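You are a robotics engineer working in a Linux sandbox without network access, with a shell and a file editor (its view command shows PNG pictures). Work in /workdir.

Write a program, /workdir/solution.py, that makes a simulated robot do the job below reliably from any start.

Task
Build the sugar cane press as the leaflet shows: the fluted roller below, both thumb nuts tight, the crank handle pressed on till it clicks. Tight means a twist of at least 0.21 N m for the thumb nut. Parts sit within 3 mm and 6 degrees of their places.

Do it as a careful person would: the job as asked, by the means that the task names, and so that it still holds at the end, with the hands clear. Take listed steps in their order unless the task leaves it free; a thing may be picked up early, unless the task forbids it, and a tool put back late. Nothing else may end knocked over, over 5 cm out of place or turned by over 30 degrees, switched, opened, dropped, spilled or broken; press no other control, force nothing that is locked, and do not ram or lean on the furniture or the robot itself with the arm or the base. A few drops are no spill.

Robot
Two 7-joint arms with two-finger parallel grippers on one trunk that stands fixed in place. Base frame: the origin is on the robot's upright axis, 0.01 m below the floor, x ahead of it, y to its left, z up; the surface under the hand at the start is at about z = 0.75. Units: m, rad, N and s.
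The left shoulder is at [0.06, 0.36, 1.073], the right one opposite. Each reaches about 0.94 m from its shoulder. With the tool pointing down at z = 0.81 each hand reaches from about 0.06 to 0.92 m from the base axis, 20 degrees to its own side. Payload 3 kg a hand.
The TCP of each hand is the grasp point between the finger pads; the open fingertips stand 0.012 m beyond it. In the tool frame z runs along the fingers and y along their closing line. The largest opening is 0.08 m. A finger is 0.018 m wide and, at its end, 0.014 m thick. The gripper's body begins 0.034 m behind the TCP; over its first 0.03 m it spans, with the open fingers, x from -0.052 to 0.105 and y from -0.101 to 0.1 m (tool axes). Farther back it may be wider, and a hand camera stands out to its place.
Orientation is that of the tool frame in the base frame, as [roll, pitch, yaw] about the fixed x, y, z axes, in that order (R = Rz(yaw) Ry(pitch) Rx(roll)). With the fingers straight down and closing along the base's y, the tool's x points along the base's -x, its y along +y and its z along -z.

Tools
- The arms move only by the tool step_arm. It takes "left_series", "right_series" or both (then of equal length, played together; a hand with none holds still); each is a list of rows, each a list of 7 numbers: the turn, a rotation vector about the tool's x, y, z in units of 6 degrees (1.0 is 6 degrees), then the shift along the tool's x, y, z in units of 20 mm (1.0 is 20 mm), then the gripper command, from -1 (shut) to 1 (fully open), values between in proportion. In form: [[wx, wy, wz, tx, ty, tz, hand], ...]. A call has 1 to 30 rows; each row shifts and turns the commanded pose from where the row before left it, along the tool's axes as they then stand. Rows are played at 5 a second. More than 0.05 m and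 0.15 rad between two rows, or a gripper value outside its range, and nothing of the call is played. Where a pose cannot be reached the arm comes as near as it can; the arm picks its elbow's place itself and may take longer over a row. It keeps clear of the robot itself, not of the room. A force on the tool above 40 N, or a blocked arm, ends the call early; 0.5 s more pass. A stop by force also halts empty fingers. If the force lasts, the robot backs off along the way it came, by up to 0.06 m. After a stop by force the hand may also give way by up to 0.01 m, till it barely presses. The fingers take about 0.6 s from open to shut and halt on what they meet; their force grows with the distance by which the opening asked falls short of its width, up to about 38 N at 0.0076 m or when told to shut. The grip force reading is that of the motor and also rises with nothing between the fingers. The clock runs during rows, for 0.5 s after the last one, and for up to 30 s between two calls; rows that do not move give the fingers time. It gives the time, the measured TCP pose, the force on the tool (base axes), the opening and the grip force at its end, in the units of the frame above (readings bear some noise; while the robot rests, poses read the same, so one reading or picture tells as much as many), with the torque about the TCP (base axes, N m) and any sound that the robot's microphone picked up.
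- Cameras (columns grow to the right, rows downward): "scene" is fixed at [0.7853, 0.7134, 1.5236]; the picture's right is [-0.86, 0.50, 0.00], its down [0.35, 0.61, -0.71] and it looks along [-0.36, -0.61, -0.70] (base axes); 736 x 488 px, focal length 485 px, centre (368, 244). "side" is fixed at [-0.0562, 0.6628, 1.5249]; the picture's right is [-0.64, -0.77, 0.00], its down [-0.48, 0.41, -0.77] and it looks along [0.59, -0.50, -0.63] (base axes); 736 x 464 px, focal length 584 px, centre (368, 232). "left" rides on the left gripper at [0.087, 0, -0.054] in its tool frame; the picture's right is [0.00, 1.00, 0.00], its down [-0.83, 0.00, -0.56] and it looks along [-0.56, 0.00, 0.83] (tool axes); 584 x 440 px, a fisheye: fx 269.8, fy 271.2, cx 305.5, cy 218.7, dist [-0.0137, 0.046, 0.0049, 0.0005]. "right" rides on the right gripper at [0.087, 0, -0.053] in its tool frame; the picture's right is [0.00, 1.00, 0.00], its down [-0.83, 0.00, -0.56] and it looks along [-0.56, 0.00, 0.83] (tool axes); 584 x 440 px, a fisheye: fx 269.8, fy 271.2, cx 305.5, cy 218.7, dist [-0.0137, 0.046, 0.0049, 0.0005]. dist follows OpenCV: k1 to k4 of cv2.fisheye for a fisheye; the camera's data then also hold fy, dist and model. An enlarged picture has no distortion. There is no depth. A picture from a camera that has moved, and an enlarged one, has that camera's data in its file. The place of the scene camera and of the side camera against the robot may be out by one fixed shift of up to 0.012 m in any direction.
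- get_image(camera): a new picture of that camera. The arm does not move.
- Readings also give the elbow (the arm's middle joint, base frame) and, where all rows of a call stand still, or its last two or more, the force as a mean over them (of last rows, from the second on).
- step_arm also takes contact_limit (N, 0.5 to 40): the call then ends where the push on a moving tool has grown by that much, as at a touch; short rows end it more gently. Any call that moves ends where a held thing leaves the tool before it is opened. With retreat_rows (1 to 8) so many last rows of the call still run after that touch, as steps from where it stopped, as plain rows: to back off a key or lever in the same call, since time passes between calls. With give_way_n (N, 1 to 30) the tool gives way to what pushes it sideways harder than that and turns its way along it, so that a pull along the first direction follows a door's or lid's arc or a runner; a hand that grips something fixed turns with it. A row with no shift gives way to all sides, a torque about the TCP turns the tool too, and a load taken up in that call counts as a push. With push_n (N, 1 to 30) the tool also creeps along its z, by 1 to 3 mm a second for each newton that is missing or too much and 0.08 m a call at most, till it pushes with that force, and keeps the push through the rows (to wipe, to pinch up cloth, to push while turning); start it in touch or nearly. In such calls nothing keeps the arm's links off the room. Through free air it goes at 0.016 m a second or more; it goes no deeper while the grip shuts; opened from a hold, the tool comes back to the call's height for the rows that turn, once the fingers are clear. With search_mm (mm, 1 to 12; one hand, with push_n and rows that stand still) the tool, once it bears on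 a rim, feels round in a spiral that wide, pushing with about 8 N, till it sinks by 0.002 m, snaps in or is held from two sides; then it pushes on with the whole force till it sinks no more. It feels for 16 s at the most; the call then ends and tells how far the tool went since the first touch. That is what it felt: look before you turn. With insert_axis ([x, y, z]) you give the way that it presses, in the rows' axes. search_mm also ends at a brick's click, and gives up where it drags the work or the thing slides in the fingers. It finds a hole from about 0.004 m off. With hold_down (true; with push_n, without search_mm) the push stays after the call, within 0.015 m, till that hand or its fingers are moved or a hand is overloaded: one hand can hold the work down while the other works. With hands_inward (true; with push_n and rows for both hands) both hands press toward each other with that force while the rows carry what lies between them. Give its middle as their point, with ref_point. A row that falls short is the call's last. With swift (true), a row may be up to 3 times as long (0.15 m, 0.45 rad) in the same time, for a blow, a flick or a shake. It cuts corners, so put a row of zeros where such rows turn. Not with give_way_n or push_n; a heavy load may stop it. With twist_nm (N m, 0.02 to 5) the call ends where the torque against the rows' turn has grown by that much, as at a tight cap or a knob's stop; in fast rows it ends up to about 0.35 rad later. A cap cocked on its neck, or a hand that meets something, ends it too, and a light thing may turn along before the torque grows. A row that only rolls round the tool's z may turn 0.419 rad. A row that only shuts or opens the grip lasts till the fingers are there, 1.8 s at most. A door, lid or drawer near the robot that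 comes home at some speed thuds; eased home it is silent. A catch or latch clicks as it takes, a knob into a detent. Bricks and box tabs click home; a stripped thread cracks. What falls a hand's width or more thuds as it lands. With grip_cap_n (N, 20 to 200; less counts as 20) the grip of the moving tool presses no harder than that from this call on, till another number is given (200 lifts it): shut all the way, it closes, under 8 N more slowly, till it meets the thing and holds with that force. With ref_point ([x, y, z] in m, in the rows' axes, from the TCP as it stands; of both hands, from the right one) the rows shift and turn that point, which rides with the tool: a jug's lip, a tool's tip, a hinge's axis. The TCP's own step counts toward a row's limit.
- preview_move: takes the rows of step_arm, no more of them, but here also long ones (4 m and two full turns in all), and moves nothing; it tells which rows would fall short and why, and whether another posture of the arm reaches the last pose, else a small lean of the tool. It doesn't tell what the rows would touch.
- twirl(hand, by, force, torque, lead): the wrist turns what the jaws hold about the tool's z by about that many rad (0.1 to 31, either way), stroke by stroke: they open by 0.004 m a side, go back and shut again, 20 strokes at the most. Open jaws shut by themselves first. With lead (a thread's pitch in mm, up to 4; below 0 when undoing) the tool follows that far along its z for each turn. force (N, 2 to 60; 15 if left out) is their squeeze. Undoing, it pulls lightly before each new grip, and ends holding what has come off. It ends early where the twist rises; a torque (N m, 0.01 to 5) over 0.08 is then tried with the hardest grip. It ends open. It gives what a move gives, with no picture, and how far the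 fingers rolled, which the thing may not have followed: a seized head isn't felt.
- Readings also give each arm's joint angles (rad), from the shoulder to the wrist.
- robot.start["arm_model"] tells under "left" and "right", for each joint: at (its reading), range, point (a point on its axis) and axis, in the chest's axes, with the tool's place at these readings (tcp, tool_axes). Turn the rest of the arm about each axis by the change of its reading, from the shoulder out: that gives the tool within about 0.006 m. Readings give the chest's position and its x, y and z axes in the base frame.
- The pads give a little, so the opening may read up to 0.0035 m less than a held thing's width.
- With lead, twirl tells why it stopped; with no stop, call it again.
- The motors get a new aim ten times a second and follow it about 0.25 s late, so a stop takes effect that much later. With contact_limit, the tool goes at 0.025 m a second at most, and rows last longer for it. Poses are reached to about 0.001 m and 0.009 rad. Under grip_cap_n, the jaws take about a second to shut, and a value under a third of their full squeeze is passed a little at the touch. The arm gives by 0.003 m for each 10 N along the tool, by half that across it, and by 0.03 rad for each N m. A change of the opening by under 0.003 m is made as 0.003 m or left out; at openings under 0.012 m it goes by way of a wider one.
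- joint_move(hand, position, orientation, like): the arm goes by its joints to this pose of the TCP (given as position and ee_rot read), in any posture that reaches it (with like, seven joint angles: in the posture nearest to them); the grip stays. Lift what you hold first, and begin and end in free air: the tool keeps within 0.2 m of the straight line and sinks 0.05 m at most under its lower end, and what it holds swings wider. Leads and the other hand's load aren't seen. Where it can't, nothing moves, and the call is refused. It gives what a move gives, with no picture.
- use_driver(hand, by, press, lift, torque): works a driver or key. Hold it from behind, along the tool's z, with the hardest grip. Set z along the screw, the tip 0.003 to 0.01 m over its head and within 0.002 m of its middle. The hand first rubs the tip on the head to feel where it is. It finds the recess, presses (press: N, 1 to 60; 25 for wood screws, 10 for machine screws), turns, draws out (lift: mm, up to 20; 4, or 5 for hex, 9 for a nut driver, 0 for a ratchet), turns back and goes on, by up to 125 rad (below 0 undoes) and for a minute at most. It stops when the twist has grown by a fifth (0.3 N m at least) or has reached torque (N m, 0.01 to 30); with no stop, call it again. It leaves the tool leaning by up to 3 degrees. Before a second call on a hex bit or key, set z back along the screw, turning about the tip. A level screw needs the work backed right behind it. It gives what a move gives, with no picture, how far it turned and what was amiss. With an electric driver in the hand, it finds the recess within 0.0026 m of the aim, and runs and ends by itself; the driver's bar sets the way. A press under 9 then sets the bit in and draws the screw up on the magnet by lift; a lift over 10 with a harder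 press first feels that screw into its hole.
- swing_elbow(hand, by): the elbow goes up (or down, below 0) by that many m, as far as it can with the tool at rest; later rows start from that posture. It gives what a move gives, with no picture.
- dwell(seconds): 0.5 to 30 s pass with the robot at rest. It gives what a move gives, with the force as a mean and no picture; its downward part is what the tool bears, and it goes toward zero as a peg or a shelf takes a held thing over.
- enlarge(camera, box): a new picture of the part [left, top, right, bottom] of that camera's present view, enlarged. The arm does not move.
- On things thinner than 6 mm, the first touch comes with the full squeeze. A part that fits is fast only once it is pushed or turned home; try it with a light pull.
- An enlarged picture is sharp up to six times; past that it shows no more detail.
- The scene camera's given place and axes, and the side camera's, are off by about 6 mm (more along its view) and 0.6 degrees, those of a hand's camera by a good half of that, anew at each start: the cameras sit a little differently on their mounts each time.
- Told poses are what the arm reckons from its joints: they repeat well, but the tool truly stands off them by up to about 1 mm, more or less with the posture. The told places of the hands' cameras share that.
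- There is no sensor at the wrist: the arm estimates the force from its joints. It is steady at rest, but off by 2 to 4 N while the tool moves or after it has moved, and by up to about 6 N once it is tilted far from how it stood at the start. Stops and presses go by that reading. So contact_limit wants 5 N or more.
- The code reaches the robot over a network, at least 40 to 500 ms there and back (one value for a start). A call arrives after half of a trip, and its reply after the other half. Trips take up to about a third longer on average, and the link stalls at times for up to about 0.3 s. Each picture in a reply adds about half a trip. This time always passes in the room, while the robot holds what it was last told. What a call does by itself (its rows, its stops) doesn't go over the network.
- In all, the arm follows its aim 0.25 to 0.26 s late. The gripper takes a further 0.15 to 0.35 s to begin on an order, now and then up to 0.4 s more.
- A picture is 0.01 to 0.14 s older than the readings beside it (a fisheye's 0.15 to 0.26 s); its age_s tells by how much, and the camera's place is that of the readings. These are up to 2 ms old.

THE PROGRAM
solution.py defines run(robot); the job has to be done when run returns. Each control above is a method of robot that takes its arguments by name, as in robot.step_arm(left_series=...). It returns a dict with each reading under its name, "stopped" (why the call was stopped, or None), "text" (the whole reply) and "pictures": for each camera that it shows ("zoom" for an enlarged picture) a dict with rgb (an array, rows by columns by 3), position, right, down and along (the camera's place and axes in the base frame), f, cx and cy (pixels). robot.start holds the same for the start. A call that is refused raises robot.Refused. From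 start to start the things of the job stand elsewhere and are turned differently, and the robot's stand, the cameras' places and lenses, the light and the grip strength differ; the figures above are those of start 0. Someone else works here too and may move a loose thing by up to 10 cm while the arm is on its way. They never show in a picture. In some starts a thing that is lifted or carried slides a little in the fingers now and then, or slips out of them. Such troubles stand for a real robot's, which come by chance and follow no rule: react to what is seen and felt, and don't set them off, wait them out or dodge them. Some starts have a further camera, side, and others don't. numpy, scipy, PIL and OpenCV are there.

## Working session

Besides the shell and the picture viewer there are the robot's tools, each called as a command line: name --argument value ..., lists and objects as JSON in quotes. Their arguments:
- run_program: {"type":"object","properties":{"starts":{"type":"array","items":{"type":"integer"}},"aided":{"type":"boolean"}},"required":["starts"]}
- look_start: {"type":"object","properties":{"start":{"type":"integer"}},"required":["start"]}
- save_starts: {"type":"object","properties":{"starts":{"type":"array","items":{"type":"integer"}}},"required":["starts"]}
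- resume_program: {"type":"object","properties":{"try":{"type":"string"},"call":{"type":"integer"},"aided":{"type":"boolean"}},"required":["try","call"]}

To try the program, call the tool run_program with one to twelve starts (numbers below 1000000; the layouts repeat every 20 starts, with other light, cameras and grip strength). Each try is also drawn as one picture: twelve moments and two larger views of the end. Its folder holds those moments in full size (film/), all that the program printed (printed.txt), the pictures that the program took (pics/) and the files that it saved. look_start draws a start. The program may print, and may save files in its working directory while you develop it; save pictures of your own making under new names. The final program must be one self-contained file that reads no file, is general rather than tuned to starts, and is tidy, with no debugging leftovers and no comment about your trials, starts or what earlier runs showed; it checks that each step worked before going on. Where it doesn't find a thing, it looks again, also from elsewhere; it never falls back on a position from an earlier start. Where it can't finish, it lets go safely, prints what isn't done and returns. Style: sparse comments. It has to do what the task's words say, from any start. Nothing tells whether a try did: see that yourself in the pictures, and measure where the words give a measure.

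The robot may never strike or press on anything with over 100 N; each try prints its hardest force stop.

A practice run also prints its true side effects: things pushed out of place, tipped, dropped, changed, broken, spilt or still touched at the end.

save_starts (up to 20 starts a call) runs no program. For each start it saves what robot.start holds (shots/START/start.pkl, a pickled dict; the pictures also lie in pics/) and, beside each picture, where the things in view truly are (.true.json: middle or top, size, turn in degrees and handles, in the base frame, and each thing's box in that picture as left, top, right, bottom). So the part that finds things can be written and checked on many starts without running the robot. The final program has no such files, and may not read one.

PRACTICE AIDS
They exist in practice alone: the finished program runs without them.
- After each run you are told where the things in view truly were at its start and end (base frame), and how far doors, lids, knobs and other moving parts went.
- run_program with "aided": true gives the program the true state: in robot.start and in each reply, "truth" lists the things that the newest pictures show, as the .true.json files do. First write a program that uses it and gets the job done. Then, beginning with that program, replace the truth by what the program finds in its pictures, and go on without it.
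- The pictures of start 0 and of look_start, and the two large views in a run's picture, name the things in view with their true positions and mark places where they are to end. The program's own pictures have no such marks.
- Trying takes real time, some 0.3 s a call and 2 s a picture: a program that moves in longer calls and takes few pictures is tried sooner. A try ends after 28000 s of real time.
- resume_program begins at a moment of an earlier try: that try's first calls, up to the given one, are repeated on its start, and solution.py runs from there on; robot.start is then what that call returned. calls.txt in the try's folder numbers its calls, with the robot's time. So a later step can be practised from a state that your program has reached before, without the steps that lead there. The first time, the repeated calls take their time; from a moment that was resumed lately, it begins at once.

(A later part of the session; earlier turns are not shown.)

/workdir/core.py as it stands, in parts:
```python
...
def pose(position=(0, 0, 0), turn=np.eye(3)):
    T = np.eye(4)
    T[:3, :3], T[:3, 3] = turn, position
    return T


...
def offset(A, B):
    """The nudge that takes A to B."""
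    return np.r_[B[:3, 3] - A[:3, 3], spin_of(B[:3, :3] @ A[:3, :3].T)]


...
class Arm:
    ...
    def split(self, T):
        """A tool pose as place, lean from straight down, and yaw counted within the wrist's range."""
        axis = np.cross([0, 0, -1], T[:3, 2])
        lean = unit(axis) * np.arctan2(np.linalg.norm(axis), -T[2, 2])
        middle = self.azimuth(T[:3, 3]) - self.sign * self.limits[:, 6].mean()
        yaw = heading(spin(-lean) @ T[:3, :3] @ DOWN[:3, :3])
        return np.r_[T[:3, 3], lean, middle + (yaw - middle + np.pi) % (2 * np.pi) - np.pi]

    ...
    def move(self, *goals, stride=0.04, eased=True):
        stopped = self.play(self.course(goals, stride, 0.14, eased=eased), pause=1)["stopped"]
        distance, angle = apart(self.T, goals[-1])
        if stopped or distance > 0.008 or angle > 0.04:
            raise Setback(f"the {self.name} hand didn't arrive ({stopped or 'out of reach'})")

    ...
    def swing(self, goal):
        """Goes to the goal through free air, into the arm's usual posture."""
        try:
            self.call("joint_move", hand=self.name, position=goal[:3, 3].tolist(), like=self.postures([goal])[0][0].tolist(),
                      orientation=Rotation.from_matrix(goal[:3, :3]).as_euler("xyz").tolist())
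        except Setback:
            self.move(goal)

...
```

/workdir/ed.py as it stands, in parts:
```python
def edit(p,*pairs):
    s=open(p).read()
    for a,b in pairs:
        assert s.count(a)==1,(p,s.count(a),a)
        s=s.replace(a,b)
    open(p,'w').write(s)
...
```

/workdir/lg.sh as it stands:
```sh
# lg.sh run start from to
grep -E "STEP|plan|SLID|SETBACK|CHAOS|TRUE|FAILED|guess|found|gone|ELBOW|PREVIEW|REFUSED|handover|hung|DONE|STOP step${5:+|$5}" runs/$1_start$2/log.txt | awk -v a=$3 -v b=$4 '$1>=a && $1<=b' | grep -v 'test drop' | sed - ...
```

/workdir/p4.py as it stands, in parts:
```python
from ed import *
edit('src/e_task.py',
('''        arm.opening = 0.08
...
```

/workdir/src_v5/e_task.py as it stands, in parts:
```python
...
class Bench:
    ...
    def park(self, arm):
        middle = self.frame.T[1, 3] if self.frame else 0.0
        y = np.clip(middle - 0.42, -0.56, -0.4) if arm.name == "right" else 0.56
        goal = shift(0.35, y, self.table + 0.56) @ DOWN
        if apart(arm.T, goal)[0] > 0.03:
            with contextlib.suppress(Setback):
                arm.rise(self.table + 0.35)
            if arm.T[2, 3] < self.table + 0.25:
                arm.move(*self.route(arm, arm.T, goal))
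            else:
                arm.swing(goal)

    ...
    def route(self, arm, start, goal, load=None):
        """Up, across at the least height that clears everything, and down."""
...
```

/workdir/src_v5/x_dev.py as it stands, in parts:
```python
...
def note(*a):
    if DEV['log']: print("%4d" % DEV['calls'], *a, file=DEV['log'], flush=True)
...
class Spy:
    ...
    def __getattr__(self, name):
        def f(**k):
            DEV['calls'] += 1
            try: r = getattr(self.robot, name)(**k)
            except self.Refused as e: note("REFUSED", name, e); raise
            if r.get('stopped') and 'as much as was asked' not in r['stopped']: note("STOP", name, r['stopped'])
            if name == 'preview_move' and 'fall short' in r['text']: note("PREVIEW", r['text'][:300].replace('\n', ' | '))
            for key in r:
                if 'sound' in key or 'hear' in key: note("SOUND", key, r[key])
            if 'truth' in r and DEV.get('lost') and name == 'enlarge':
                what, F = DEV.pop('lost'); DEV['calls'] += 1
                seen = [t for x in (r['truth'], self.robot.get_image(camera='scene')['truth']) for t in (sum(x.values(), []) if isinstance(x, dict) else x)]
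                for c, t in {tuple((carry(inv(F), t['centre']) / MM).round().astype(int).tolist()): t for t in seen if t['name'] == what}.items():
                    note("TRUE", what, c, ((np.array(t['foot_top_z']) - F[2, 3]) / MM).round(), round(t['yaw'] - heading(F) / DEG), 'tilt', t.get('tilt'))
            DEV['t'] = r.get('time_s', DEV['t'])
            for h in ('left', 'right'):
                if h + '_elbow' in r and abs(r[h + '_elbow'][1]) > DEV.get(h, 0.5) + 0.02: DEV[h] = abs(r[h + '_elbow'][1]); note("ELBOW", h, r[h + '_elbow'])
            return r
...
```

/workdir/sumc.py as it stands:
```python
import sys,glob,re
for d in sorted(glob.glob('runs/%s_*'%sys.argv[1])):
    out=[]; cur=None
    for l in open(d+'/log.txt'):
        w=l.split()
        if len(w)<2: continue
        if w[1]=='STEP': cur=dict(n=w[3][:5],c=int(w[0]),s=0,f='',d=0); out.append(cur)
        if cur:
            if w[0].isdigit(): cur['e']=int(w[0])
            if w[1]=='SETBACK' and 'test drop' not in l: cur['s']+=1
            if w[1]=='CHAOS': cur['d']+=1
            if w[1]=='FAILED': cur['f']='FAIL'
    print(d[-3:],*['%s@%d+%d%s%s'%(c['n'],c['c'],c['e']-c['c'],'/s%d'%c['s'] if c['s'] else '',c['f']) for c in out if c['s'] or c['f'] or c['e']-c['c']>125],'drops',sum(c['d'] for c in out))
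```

run_program --starts '[181,183,185,187,189,191,193,195,197,199]'

```text
start 181: the program ran to its end; ended at 1217 s after 438 calls; force stops 0; side effects: none; picture: runs/035_start181/film.png
truly, at the start (base frame, m): juice pan middle [0.428, 0.194, 0.745], turned -123.0 degrees; fluted roller middle [0.44, -0.473, 0.763], turned 173.0 degrees; smooth roller middle [0.524, -0.456, 0.763], turned 177.0 degrees; tall block middle [0.496, -0.034, 0.758], turned 161.0 degrees; short block middle [0.393, -0.152, 0.743], turned 20.0 degrees; tall block middle [0.348, 0.053, 0.758], turned 178.0 degrees; short block middle [0.428, -0.023, 0.743], turned -120.0 degrees; top bridge middle [0.651, -0.082, 0.744], turned -77.0 degrees; feed plate middle [0.681, 0.129, 0.787], turned -118.0 degrees; thumb nut middle [0.42, -0.094, 0.741], turned 167.0 degrees; thumb nut middle [0.372, -0.267, 0.741], turned -144.0 degrees; crank handle middle [0.308, -0.542, 0.743], turned -23.0 degrees; cane press leaflet middle [0.818, -0.248, 0.864], turned -90.0 degrees; plate rest middle [0.681, 0.129, 0.743], turned -118.0 degrees
truly, at the end (base frame, m): juice pan middle [0.522, -0.216, 0.753], turned 85.0 degrees; fluted roller middle [0.52, -0.235, 0.811], turned 175.0 degrees; smooth roller middle [0.522, -0.216, 0.864], turned 175.0 degrees; tall block middle [0.528, -0.152, 0.838], turned 85.0 degrees; short block middle [0.516, -0.282, 0.876], turned 85.0 degrees; tall block middle [0.516, -0.281, 0.838], turned 85.0 degrees; short block middle [0.527, -0.152, 0.876], turned -95.0 degrees; top bridge middle [0.522, -0.217, 0.902], turned -95.0 degrees; feed plate middle [0.477, -0.214, 0.838], turned 85.0 degrees; thumb nut middle [0.547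, -0.154, 0.907], turned 138.0 degrees; thumb nut middle [0.496, -0.28, 0.907], turned -90.0 degrees; crank handle middle [0.511, -0.346, 0.786], turned -5.0 degrees
Trying again: the fluted roller isn't where it was seen.

start 183: the program ran to its end; ended at 1124 s after 418 calls; force stops 0; side effects: none; picture: runs/035_start183/film.png
truly, at the start (base frame, m): juice pan middle [0.476, 0.138, 0.758], turned 35.0 degrees; fluted roller middle [0.55, -0.503, 0.775], turned 171.0 degrees; smooth roller middle [0.635, -0.49, 0.775], turned 174.0 degrees; tall block middle [0.686, -0.157, 0.77], turned 22.0 degrees; short block middle [0.702, -0.078, 0.755], turned -66.0 degrees; tall block middle [0.538, -0.067, 0.77], turned -168.0 degrees; short block middle [0.476, -0.074, 0.755], turned 49.0 degrees; top bridge middle [0.636, 0.015, 0.757], turned -4.0 degrees; feed plate middle [0.635, 0.182, 0.8], turned -108.0 degrees; thumb nut middle [0.406, -0.086, 0.754], turned -43.0 degrees; thumb nut middle [0.389, -0.362, 0.754], turned 80.0 degrees; crank handle middle [0.434, -0.615, 0.756], turned -41.0 degrees; plate rest middle [0.635, 0.182, 0.756], turned -108.0 degrees; cane press leaflet middle [0.811, -0.384, 0.876], turned -95.0 degrees; roller rest middle [0.593, -0.488, 0.75], turned -93.0 degrees
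truly, at the end (base frame, m): juice pan middle [0.529, -0.227, 0.766], turned 86.0 degrees; fluted roller middle [0.528, -0.245, 0.823], turned 176.0 degrees; smooth roller middle [0.529, -0.227, 0.876], turned -4.0 degrees; tall block middle [0.524, -0.292, 0.85], turned -94.0 degrees; short block middle [0.524, -0.292, 0.888], turned -94.0 degrees; tall block middle [0.534, -0.162, 0.85], turned 86.0 degrees; short block middle [0.534, -0.162, 0.888], turned 86.0 degrees; top bridge middle [0.529, -0.227, 0.914], turned -94.0 degrees; feed plate middle [0.483, -0.223, 0.85], turned 86.0 degrees; thumb nut middle [0.505, -0.29, 0.919], turned -56.0 degrees; thumb nut middle [0.554, -0.163, 0.919], turned 143.0 degrees; crank handle middle [0.52, -0.357, 0.798], turned -4.0 degrees

start 185: the program ran to its end; ended at 1120 s after 427 calls; force stops 0; side effects: none; picture: runs/035_start185/film.png
truly, at the start (base frame, m): juice pan middle [0.477, 0.406, 0.759], turned -147.0 degrees; fluted roller middle [0.452, -0.3, 0.776], turned 175.0 degrees; smooth roller middle [0.535, -0.281, 0.776], turned 178.0 degrees; tall block middle [0.377, 0.202, 0.771], turned -32.0 degrees; short block middle [0.617, 0.033, 0.756], turned 8.0 degrees; tall block middle [0.477, 0.099, 0.771], turned 156.0 degrees; short block middle [0.555, 0.206, 0.756], turned 135.0 degrees; top bridge middle [0.366, -0.064, 0.758], turned 89.0 degrees; feed plate middle [0.672, 0.336, 0.801], turned -53.0 degrees; thumb nut middle [0.35, -0.264, 0.755], turned 22.0 degrees; thumb nut middle [0.599, -0.37, 0.755], turned 119.0 degrees; crank handle middle [0.319, -0.394, 0.757], turned 1.0 degrees; plate rest middle [0.672, 0.336, 0.757], turned -53.0 degrees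; roller rest middle [0.493, -0.282, 0.751], turned -89.0 degrees
truly, at the end (base frame, m): juice pan middle [0.499, -0.051, 0.767], turned 87.0 degrees; fluted roller middle [0.497, -0.068, 0.824], turned 177.0 degrees; smooth roller middle [0.498, -0.051, 0.877], turned -3.0 degrees; tall block middle [0.502, 0.015, 0.851], turned 87.0 degrees; short block middle [0.495, -0.115, 0.889], turned -93.0 degrees; tall block middle [0.495, -0.115, 0.851], turned 87.0 degrees; short block middle [0.502, 0.014, 0.889], turned 87.0 degrees; top bridge middle [0.499, -0.05, 0.915], turned 87.0 degrees; feed plate middle [0.453, -0.048, 0.851], turned -93.0 degrees; thumb nut middle [0.475, -0.114, 0.92], turned -100.0 degrees; thumb nut middle [0.522, 0.014, 0.92], turned 39.0 degrees; crank handle middle [0.491, -0.179, 0.799], turned 146.0 degrees

start 187: the program ran to its end; ended at 1161 s after 409 calls; force stops 0; side effects: none; picture: runs/035_start187/film.png
truly, at the start (base frame, m): juice pan middle [0.379, 0.14, 0.753], turned 35.0 degrees; fluted roller middle [0.505, -0.412, 0.77], turned 173.0 degrees; smooth roller middle [0.589, -0.395, 0.77], turned 177.0 degrees; tall block middle [0.376, -0.126, 0.765], turned 64.0 degrees; short block middle [0.381, -0.212, 0.75], turned -133.0 degrees; tall block middle [0.598, 0.033, 0.765], turned 16.0 degrees; short block middle [0.391, -0.023, 0.75], turned 9.0 degrees; top bridge middle [0.57, 0.121, 0.752], turned 178.0 degrees; feed plate middle [0.555, 0.228, 0.795], turned -103.0 degrees; thumb nut middle [0.652, -0.141, 0.749], turned 157.0 degrees; thumb nut middle [0.406, -0.512, 0.749], turned -163.0 degrees; crank handle middle [0.363, -0.426, 0.751], turned 20.0 degrees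; plate rest middle [0.555, 0.228, 0.751], turned -103.0 degrees; roller rest middle [0.547, -0.395, 0.745], turned -91.0 degrees; cane press leaflet middle [0.791, 0.002, 0.871], turned -85.0 degrees
truly, at the end (base frame, m): juice pan middle [0.523, -0.126, 0.761], turned 94.0 degrees; fluted roller middle [0.524, -0.144, 0.818], turned -176.0 degrees; smooth roller middle [0.523, -0.125, 0.871], turned 4.0 degrees; tall block middle [0.519, -0.061, 0.845], turned -86.0 degrees; short block middle [0.518, -0.061, 0.883], turned 94.0 degrees; tall block middle [0.527, -0.191, 0.845], turned -86.0 degrees; short block middle [0.527, -0.191, 0.883], turned -86.0 degrees; top bridge middle [0.523, -0.126, 0.909], turned -86.0 degrees; feed plate middle [0.477, -0.129, 0.845], turned -86.0 degrees; thumb nut middle [0.507, -0.192, 0.914], turned -166.0 degrees; thumb nut middle [0.539, -0.06, 0.914], turned 4.0 degrees; crank handle middle [0.532, -0.255, 0.793], turned 4.0 degrees

start 189: the program ran to its end; ended at 1122 s after 435 calls; force stops 0; side effects: none; picture: runs/035_start189/film.png
truly, at the start (base frame, m): juice pan middle [0.495, 0.165, 0.748], turned -23.0 degrees; fluted roller middle [0.729, -0.52, 0.765], turned -162.0 degrees; smooth roller middle [0.799, -0.47, 0.765], turned -159.0 degrees; tall block middle [0.678, 0.229, 0.76], turned -178.0 degrees; short block middle [0.558, -0.063, 0.745], turned -53.0 degrees; tall block middle [0.573, 0.039, 0.76], turned 159.0 degrees; short block middle [0.491, -0.115, 0.745], turned 103.0 degrees; top bridge middle [0.759, 0.015, 0.747], turned -17.0 degrees; feed plate middle [0.63, 0.134, 0.79], turned -61.0 degrees; thumb nut middle [0.51, -0.21, 0.744], turned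 78.0 degrees; thumb nut middle [0.594, -0.384, 0.744], turned 164.0 degrees; crank handle middle [0.48, -0.588, 0.746], turned 3.0 degrees; plate rest middle [0.63, 0.134, 0.746], turned -61.0 degrees; palm knob middle [0.5, 0.457, 0.751], turned -87.0 degrees; catch pan middle [0.608, 0.547, 0.748], turned -75.0 degrees
truly, at the end (base frame, m): juice pan middle [0.649, -0.225, 0.756], turned -87.0 degrees; fluted roller middle [0.65, -0.244, 0.813], turned -177.0 degrees; smooth roller middle [0.649, -0.226, 0.866], turned -177.0 degrees; tall block middle [0.653, -0.291, 0.84], turned -86.0 degrees; short block middle [0.653, -0.292, 0.878], turned 93.0 degrees; tall block middle [0.646, -0.161, 0.84], turned 93.0 degrees; short block middle [0.646, -0.161, 0.878], turned 93.0 degrees; top bridge middle [0.65, -0.226, 0.904], turned 93.0 degrees; feed plate middle [0.603, -0.23, 0.84], turned -87.0 degrees; thumb nut middle [0.633, -0.292, 0.909], turned 137.0 degrees; thumb nut middle [0.665, -0.16, 0.909], turned -173.0 degrees; crank handle middle [0.657, -0.355, 0.788], turned 6.0 degrees

start 191: the program ran to its end; ended at 1177 s after 438 calls; force stops 0; side effects: none; picture: runs/035_start191/film.png
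truly, at the start (base frame, m): juice pan middle [0.379, 0.1, 0.75], turned 31.0 degrees; fluted roller middle [0.491, -0.45, 0.767], turned -171.0 degrees; smooth roller middle [0.567, -0.411, 0.767], turned -168.0 degrees; tall block middle [0.339, -0.092, 0.762], turned -24.0 degrees; short block middle [0.371, -0.328, 0.747], turned -158.0 degrees; tall block middle [0.378, -0.163, 0.762], turned -1.0 degrees; short block middle [0.703, 0.157, 0.747], turned -85.0 degrees; top bridge middle [0.559, 0.07, 0.749], turned -80.0 degrees; feed plate middle [0.499, 0.225, 0.792], turned -78.0 degrees; thumb nut middle [0.63, -0.088, 0.746], turned -97.0 degrees; thumb nut middle [0.647, -0.233, 0.746], turned -95.0 degrees; crank handle middle [0.376, -0.523, 0.748], turned 26.0 degrees; cane press leaflet middle [0.784, -0.134, 0.868], turned -83.0 degrees; plate rest middle [0.499, 0.225, 0.748], turned -78.0 degrees; roller rest middle [0.527, -0.422, 0.742], turned -75.0 degrees
truly, at the end (base frame, m): juice pan middle [0.519, -0.161, 0.758], turned -85.0 degrees; fluted roller middle [0.52, -0.179, 0.815], turned -175.0 degrees; smooth roller middle [0.519, -0.162, 0.868], turned 5.0 degrees; tall block middle [0.514, -0.096, 0.842], turned -85.0 degrees; short block middle [0.513, -0.097, 0.88], turned 95.0 degrees; tall block middle [0.524, -0.225, 0.842], turned 95.0 degrees; short block middle [0.523, -0.226, 0.88], turned -86.0 degrees; top bridge middle [0.519, -0.162, 0.906], turned -86.0 degrees; feed plate middle [0.472, -0.165, 0.842], turned -86.0 degrees; thumb nut middle [0.533, -0.095, 0.911], turned -85.0 degrees; thumb nut middle [0.503, -0.228, 0.911], turned -14.0 degrees; crank handle middle [0.528, -0.29, 0.79], turned 16.0 degrees
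Trying again: the thumb nut isn't where it was seen.

start 193: the program ran to its end; ended at 1130 s after 419 calls; force stops 0; side effects: none; picture: runs/035_start193/film.png
truly, at the start (base frame, m): juice pan middle [0.431, 0.267, 0.747], turned 100.0 degrees; fluted roller middle [0.518, -0.309, 0.764], turned 149.0 degrees; smooth roller middle [0.601, -0.329, 0.764], turned 152.0 degrees; tall block middle [0.385, 0.072, 0.759], turned -129.0 degrees; short block middle [0.308, -0.124, 0.745], turned -70.0 degrees; tall block middle [0.402, 0.168, 0.759], turned -34.0 degrees; short block middle [0.693, 0.028, 0.745], turned -13.0 degrees; top bridge middle [0.578, 0.112, 0.746], turned 97.0 degrees; feed plate middle [0.628, 0.293, 0.789], turned -84.0 degrees; thumb nut middle [0.375, -0.078, 0.743], turned 168.0 degrees; thumb nut middle [0.463, 0.082, 0.743], turned 43.0 degrees; crank handle middle [0.435, -0.48, 0.745], turned -40.0 degrees; cane press leaflet middle [0.807, -0.146, 0.865], turned -98.0 degrees; roller rest middle [0.563, -0.311, 0.739], turned -115.0 degrees; plate rest middle [0.628, 0.293, 0.745], turned -84.0 degrees
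truly, at the end (base frame, m): juice pan middle [0.518, -0.081, 0.755], turned 84.0 degrees; fluted roller middle [0.515, -0.098, 0.812], turned 174.0 degrees; smooth roller middle [0.517, -0.08, 0.865], turned -6.0 degrees; tall block middle [0.525, -0.016, 0.839], turned -96.0 degrees; short block middle [0.524, -0.016, 0.878], turned 84.0 degrees; tall block middle [0.51, -0.145, 0.839], turned -96.0 degrees; short block middle [0.51, -0.145, 0.878], turned -97.0 degrees; top bridge middle [0.517, -0.08, 0.903], turned 84.0 degrees; feed plate middle [0.472, -0.076, 0.839], turned -96.0 degrees; thumb nut middle [0.49, -0.143, 0.908], turned -123.0 degrees; thumb nut middle [0.544, -0.018, 0.908], turned 150.0 degrees; crank handle middle [0.504, -0.209, 0.787], turned -6.0 degrees

start 195: the program ran to its end; ended at 1182 s after 453 calls; force stops 0; side effects: none; picture: runs/035_start195/film.png
truly, at the start (base frame, m): juice pan middle [0.706, 0.112, 0.749], turned -51.0 degrees; fluted roller middle [0.395, -0.41, 0.767], turned 176.0 degrees; smooth roller middle [0.478, -0.389, 0.767], turned 179.0 degrees; tall block middle [0.521, 0.003, 0.762], turned 85.0 degrees; short block middle [0.3, -0.242, 0.747], turned 51.0 degrees; tall block middle [0.349, -0.037, 0.762], turned 74.0 degrees; short block middle [0.4, 0.018, 0.747], turned 64.0 degrees; top bridge middle [0.435, 0.082, 0.748], turned -1.0 degrees; feed plate middle [0.42, 0.225, 0.791], turned -119.0 degrees; thumb nut middle [0.453, -0.038, 0.745], turned 169.0 degrees; thumb nut middle [0.6, -0.299, 0.745], turned 153.0 degrees; crank handle middle [0.29, -0.372, 0.747], turned 0.0 degrees; plate rest middle [0.42, 0.225, 0.747], turned -119.0 degrees; cane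 press leaflet middle [0.768, -0.215, 0.868], turned -94.0 degrees; roller rest middle [0.436, -0.391, 0.742], turned -88.0 degrees
truly, at the end (base frame, m): juice pan middle [0.461, -0.172, 0.757], turned 86.0 degrees; fluted roller middle [0.46, -0.191, 0.815], turned 177.0 degrees; smooth roller middle [0.461, -0.172, 0.868], turned -3.0 degrees; tall block middle [0.457, -0.237, 0.842], turned 87.0 degrees; short block middle [0.464, -0.107, 0.88], turned -94.0 degrees; tall block middle [0.465, -0.107, 0.842], turned -93.0 degrees; short block middle [0.457, -0.238, 0.88], turned 87.0 degrees; top bridge middle [0.462, -0.172, 0.906], turned -93.0 degrees; feed plate middle [0.415, -0.169, 0.842], turned 87.0 degrees; thumb nut middle [0.437, -0.236, 0.911], turned 172.0 degrees; thumb nut middle [0.485, -0.108, 0.911], turned -104.0 degrees; crank handle middle [0.454, -0.302, 0.79], turned -1.0 degrees
Trying again: the left hand didn't arrive (out of reach).
Trying again: the left hand didn't arrive (out of reach).

start 197: the program ran to its end; ended at 1274 s after 461 calls; force stops 0; side effects: none; picture: runs/035_start197/film.png
truly, at the start (base frame, m): juice pan middle [0.426, 0.341, 0.749], turned 106.0 degrees; fluted roller middle [0.441, -0.432, 0.766], turned -175.0 degrees; smooth roller middle [0.52, -0.399, 0.766], turned -172.0 degrees; tall block middle [0.672, -0.055, 0.761], turned -146.0 degrees; short block middle [0.558, -0.261, 0.746], turned 29.0 degrees; tall block middle [0.61, 0.085, 0.761], turned 128.0 degrees; short block middle [0.562, 0.019, 0.746], turned -86.0 degrees; top bridge middle [0.38, 0.055, 0.748], turned 94.0 degrees; feed plate middle [0.553, 0.258, 0.791], turned -68.0 degrees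; thumb nut middle [0.628, -0.284, 0.745], turned -154.0 degrees; thumb nut middle [0.364, -0.065, 0.745], turned -104.0 degrees; crank handle middle [0.324, -0.352, 0.747], turned 10.0 degrees; plate rest middle [0.553, 0.258, 0.747], turned -68.0 degrees; roller rest middle [0.479, -0.407, 0.741], turned -79.0 degrees
truly, at the end (base frame, m): juice pan middle [0.513, -0.118, 0.757], turned 84.0 degrees; fluted roller middle [0.511, -0.136, 0.814], turned 174.0 degrees; smooth roller middle [0.513, -0.118, 0.867], turned 174.0 degrees; tall block middle [0.52, -0.054, 0.841], turned -96.0 degrees; short block middle [0.506, -0.183, 0.879], turned 84.0 degrees; tall block middle [0.506, -0.184, 0.841], turned 84.0 degrees; short block middle [0.52, -0.054, 0.879], turned -96.0 degrees; top bridge middle [0.513, -0.119, 0.905], turned 84.0 degrees; feed plate middle [0.467, -0.113, 0.841], turned -96.0 degrees; thumb nut middle [0.54, -0.056, 0.91], turned -27.0 degrees; thumb nut middle [0.486, -0.181, 0.91], turned -4.0 degrees; crank handle middle [0.499, -0.247, 0.789], turned 168.0 degrees
Trying again: the left hand didn't arrive (stopped in row 16 (left hand): the held thing left the tool; the commanded pose is now the measured one).

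start 199: the program ran to its end; ended at 1115 s after 443 calls; force stops 0; side effects: none; picture: runs/035_start199/film.png
truly, at the start (base frame, m): juice pan middle [0.43, 0.269, 0.752], turned -102.0 degrees; fluted roller middle [0.452, -0.403, 0.77], turned -176.0 degrees; smooth roller middle [0.531, -0.37, 0.77], turned -172.0 degrees; tall block middle [0.309, -0.056, 0.765], turned -86.0 degrees; short block middle [0.32, 0.091, 0.75], turned -67.0 degrees; tall block middle [0.363, 0.004, 0.765], turned -3.0 degrees; short block middle [0.323, -0.229, 0.75], turned 95.0 degrees; top bridge middle [0.475, 0.093, 0.751], turned 106.0 degrees; feed plate middle [0.582, 0.168, 0.794], turned -105.0 degrees; thumb nut middle [0.313, -0.28, 0.748], turned 139.0 degrees; thumb nut middle [0.615, -0.286, 0.748], turned -12.0 degrees; crank handle middle [0.347, -0.457, 0.75], turned 8.0 degrees; roller rest middle [0.49, -0.378, 0.745], turned -79.0 degrees; cane press leaflet middle [0.77, -0.072, 0.871], turned -92.0 degrees; plate rest middle [0.582, 0.168, 0.75], turned -105.0 degrees
truly, at the end (base frame, m): juice pan middle [0.483, -0.114, 0.76], turned -88.0 degrees; fluted roller middle [0.483, -0.132, 0.818], turned -179.0 degrees; smooth roller middle [0.483, -0.114, 0.871], turned 1.0 degrees; tall block middle [0.482, -0.049, 0.845], turned 91.0 degrees; short block middle [0.482, -0.049, 0.883], turned -89.0 degrees; tall block middle [0.484, -0.179, 0.845], turned -89.0 degrees; short block middle [0.485, -0.179, 0.883], turned 91.0 degrees; top bridge middle [0.483, -0.114, 0.909], turned 91.0 degrees; feed plate middle [0.437, -0.114, 0.845], turned -89.0 degrees; thumb nut middle [0.464, -0.179, 0.914], turned -2.0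 degrees; thumb nut middle [0.502, -0.048, 0.914], turned 43.0 degrees; crank handle middle [0.485, -0.243, 0.793], turned 15.0 degrees
```

```bash
cd /workdir && python3 sumc.py 035; bash lg.sh 035 195 380 453 "carry|gripped|put down"; grep -h "hung" runs/035_*/log.txt; grep -hE "ELBOW|REFUSED" runs/035_*/log.txt | cut -c1-200 | sort -k5 | head -30
```

```text
181 flute@81+45/s1 drops 0
183 drops 0
185 drops 0
187 drops 0
189 drops 0
191 thumb@270+62/s1 drops 0
193 drops 0
195 juice@54+29/s1 crank@383+70/s1 drops 0
197 tall@103+60/s1 drops 0
199 drops 0
 383 STEP 11 crank handle 1024.7 1015
 383 plan left cost 1.16 width 0.024 [ 316. -387. 750. -7. -0. -0. -89.] [ 503. -319. 818. -7. 0. 0. -93.]
 386 PREVIEW left hand would fall short: row 9, 10 (row 9: the arm is stretched; short by 0.024 m and 0.0 rad; another posture of the arm re
 387 plan left cost 2.28 width 0.024 [ 316. -387. 750. 0. 0. 0. -269.] [ 499. -319. 835. -1. -20. -0. -273.]
 390 SETBACK the left hand didn't arrive (out of reach)
 393 ELBOW left [0.0288, 0.6632, 1.1919]
 394 plan left cost 1.16 width 0.024 [ 316. -387. 750. -7. -0. -0. -89.] [ 503. -319. 818. -7. 0. 0. -93.]
 395 PREVIEW left hand would fall short: row 9, 10 (row 9: the arm is stretched; short by 0.023 m and 0.0 rad; another posture of the arm re
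 396 plan left stop cost 2.26 width 0.05 [ 316. -382. 752. 0. 0. 0. 1.] [669. 132. 753. -0. -0. -0. -3.]
 406 gripped [ 0.44 0.03 -0.67 -0.06 0.01 0.01] width 50.2 36.9
 407 carry 51 [30, 30, 30, 30, 30, 30, 30, 30, 30, 30, 30, 30, 30, 30, 30, 30, 30]
 412 put down [ 0.54 0.28 -0.39 -0.13 0.01 -0.12]
 414 plan right cost 0.44 width 0.024 [669. 127. 751. 0. -0. 0. 87.] [ 501. -319. 801. 1. 20. 0. 87.]
 425 gripped [-0.18 0.03 -0.26 -0.11 0.09 -0.21] width 22.4 37.2
 426 carry 38 [28, 28, 133, 137, 126, 123, 113, 111, 117, 112, 96, 93, 95]
 451 hung 0.93 [-0.61 0.41 -0.7 -0.05 -0.23 0.02]
 453 DONE 1182.4 1152
 436   hung 0.91 [-0.19  0.89  0.01 -0.24 -2.07 -0.01]
 416   hung 0.92 [-0.08  1.28 -1.53 -0.1  -0.9  -0.01]
 425   hung 0.77 [ 0.17  1.52 -0.61  0.07  0.03  0.  ]
 407   hung 0.92 [-0.87  0.07 -0.85  0.1  -2.04  0.  ]
 433   hung 0.82 [-0.21  1.58 -0.78 -0.01 -0.19  0.02]
 436   hung 0.93 [-0.3   1.23  0.51 -0.01 -0.3   0.08]
 417   hung 0.89 [ 0.52  1.46  0.5  -0.33 -2.54 -0.01]
 451   hung 0.93 [-0.61  0.41 -0.7  -0.05 -0.23  0.02]
 459   hung 0.92 [-0.56  1.14  0.19 -0.    0.27 -0.08]
 441   hung 0.89 [ 0.15  2.14  0.78 -0.04  0.09 -0.01]
  80 ELBOW right [0.1389, -0.5711, 1.3098]
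  84 ELBOW right [0.1751, -0.5949, 1.268]
 393 ELBOW left [0.0288, 0.6632, 1.1919]
```

```bash
cd /workdir && bash lg.sh 035 195 40 90 "carry|gripped|put down"; sed -n '54,60p;384,394p' runs/035_start195/calls.txt; grep PREVIEW runs/035_start195/log.txt
```

```text
 54 found thumb nut [-15.1 133.2 -0.4 -0. -0. 4.5] 0.94
 54 found juice pan [229.3 297.9 0.4 0. 0. 42.6] 0.94
 54 found thumb nut [ 145.9 -118.2 -0.1 -0. -0. 7.9] 0.9
 54 found top bridge [-39.7 252.7 -0.1 -0. 0. 92.7] 0.9
 54 found tall block [-119.6 128.2 -0.6 0. -0. 166.9] 0.79
 54 found feed plate [-62.8 393.9 6.1 -0.1 -0. 153.9] 0.77
 54 found tall block [ 50.4 179. 0.1 0. 0. -2.3] 0.77
 54 found fluted roller [ -54.1 -224.1 31.3 0. -0. 5.7] 0.75
 54 found short block [-71.3 186.6 -0.2 -0. -0. 157.5] 0.75
 54 found crank handle [-186.6 -176.2 11.5 0. 0. 4. ] 0.75
 54 found smooth roller [ 29.4 -215.6 30.9 0. 0. 5.7] 0.75
 54 found short block [-156.8 -78.7 -0.4 -0. -0. 144.2] 0.7
 54 STEP 0 juice pan 75.8 105
 54 plan left cost 0.75 width 0.003 [756. 153. 758. 5. 4. 0. -51.] [ 525. -175. 766. 7. -0. 0. -93.]
 56 SETBACK the left hand didn't arrive (out of reach)
 57 plan right cost 1.42 width 0.003 [666. 63. 758. -11. -9. -0. 129.] [ 526. -163. 766. 14. -1. 0. -93.]
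 66 gripped [ 0.04 0.49 0.12 -0.23 -0.13 -0.36] width 3.0 37.2
 67 carry 40 [36, 37, 38, 39, 110, 94, 47, 74, 103, 236, 236, 226, 220, 134]
 83 STEP 1 fluted roller 150.5 178
 83 plan right cost 1.51 width 0.0474 [ 395. -401. 769. 0. -0. 0. 92.] [ 461. -180. 817. 0. -0. 0. 87.]
54 76.0 s enlarge
55 90.6 s preview_move
56 94.4 s step_arm
57 99.2 s joint_move
58 102.2 s preview_move
59 107.9 s step_arm
60 108.0 s enlarge
384 1030.0 s step_arm
385 1032.5 s joint_move
386 1032.8 s preview_move
387 1033.0 s preview_move
388 1033.3 s preview_move
389 1040.7 s step_arm
390 1044.3 s step_arm
391 1045.6 s step_arm
392 1046.5 s step_arm
393 1053.3 s step_arm
394 1055.6 s step_arm
 386 PREVIEW left hand would fall short: row 9, 10 (row 9: the arm is stretched; short by 0.024 m and 0.0 rad; another posture of the arm reaches the last pose)
 395 PREVIEW left hand would fall short: row 9, 10 (row 9: the arm is stretched; short by 0.023 m and 0.0 rad; another posture of the arm reaches the last pose)
```

```bash
cd /workdir && python3 - <<'E'
from ed import *
edit('src/e_task.py',("""                arm.move(*self.route(arm, arm.T, goal))
            else:
                arm.swing(goal)""","""                arm.move(*self.route(arm, arm.T, pose(0.4 * offset(arm.T, goal)[:3]) @ arm.T))
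            arm.swing(goal)"""))
edit('src/x_dev.py',("""            for key in r:
""","""            if name == 'step_arm': [note("SHORT", l[:200]) for l in r['text'].split('\\n') if 'out of reach' in l]
            for key in r:
"""))
E
sed -i 's/|ELBOW|/|ELBOW|SHORT|/' lg.sh; python3 mk.py 12
cat > chk.py <<'E'
import sys,re,numpy as np
# reads 'truly, at the end' lines from stdin
E
ls runs/035_start181; cat runs/035_start181/printed.txt | cut -c1-200
```

```text
calls.txt
film
film.png
log.txt
pics
printed.txt
s0059_pick.jpg
s0061_pick.jpg
s0069_line.jpg
s0070_line.jpg
s0072_line.jpg
s0073_line.jpg
s0081_seat.jpg
s0084_pick.jpg
s0100_found.jpg
s0106_pick.jpg
s0108_pick.jpg
s0116_line.jpg
s0117_line.jpg
s0119_line.jpg
s0120_line.jpg
s0126_seat.jpg
s0131_pick.jpg
s0133_pick.jpg
s0140_line.jpg
s0141_line.jpg
s0144_line.jpg
s0145_line.jpg
s0154_seat.jpg
s0159_pick.jpg
s0161_pick.jpg
s0169_line.jpg
s0170_line.jpg
s0172_line.jpg
s0173_line.jpg
s0186_seat.jpg
s0189_pick.jpg
s0191_pick.jpg
s0199_line.jpg
s0200_line.jpg
s0203_line.jpg
s0204_line.jpg
s0209_seat.jpg
s0214_pick.jpg
s0216_pick.jpg
s0223_line.jpg
s0224_line.jpg
s0227_line.jpg
s0228_line.jpg
s0234_seat.jpg
s0237_pick.jpg
s0239_pick.jpg
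s0246_line.jpg
s0247_line.jpg
s0249_line.jpg
s0250_line.jpg
s0256_seat.jpg
s0261_pick.jpg
s0263_pick.jpg
s0270_line.jpg
s0271_line.jpg
s0274_line.jpg
s0275_line.jpg
s0282_seat.jpg
s0285_pick.jpg
s0287_pick.jpg
s0295_line.jpg
s0296_line.jpg
s0298_line.jpg
s0299_line.jpg
s0305_seat.jpg
s0309_seat.jpg
s0323_seat.jpg
s0326_pick.jpg
s0328_pick.jpg
s0336_line.jpg
s0337_line.jpg
s0340_line.jpg
s0341_line.jpg
s0349_seat.jpg
s0353_seat.jpg
s0368_seat.jpg
s0375_pick.jpg
s0377_pick.jpg
s0385_line.jpg
s0386_line.jpg
s0388_line.jpg
s0389_line.jpg
s0397_seat.jpg
s0402_pick.jpg
s0404_pick.jpg
s0411_line.jpg
s0412_line.jpg
s0415_line.jpg
s0416_line.jpg
s0436_hang.jpg
solution.py
state00.pkl
state01.pkl
state02.pkl
state03.pkl
state04.pkl
state05.pkl
state06.pkl
state07.pkl
state08.pkl
state09.pkl
state10.pkl
state11.pkl
state12.pkl
Trying again: the fluted roller isn't where it was seen.
```

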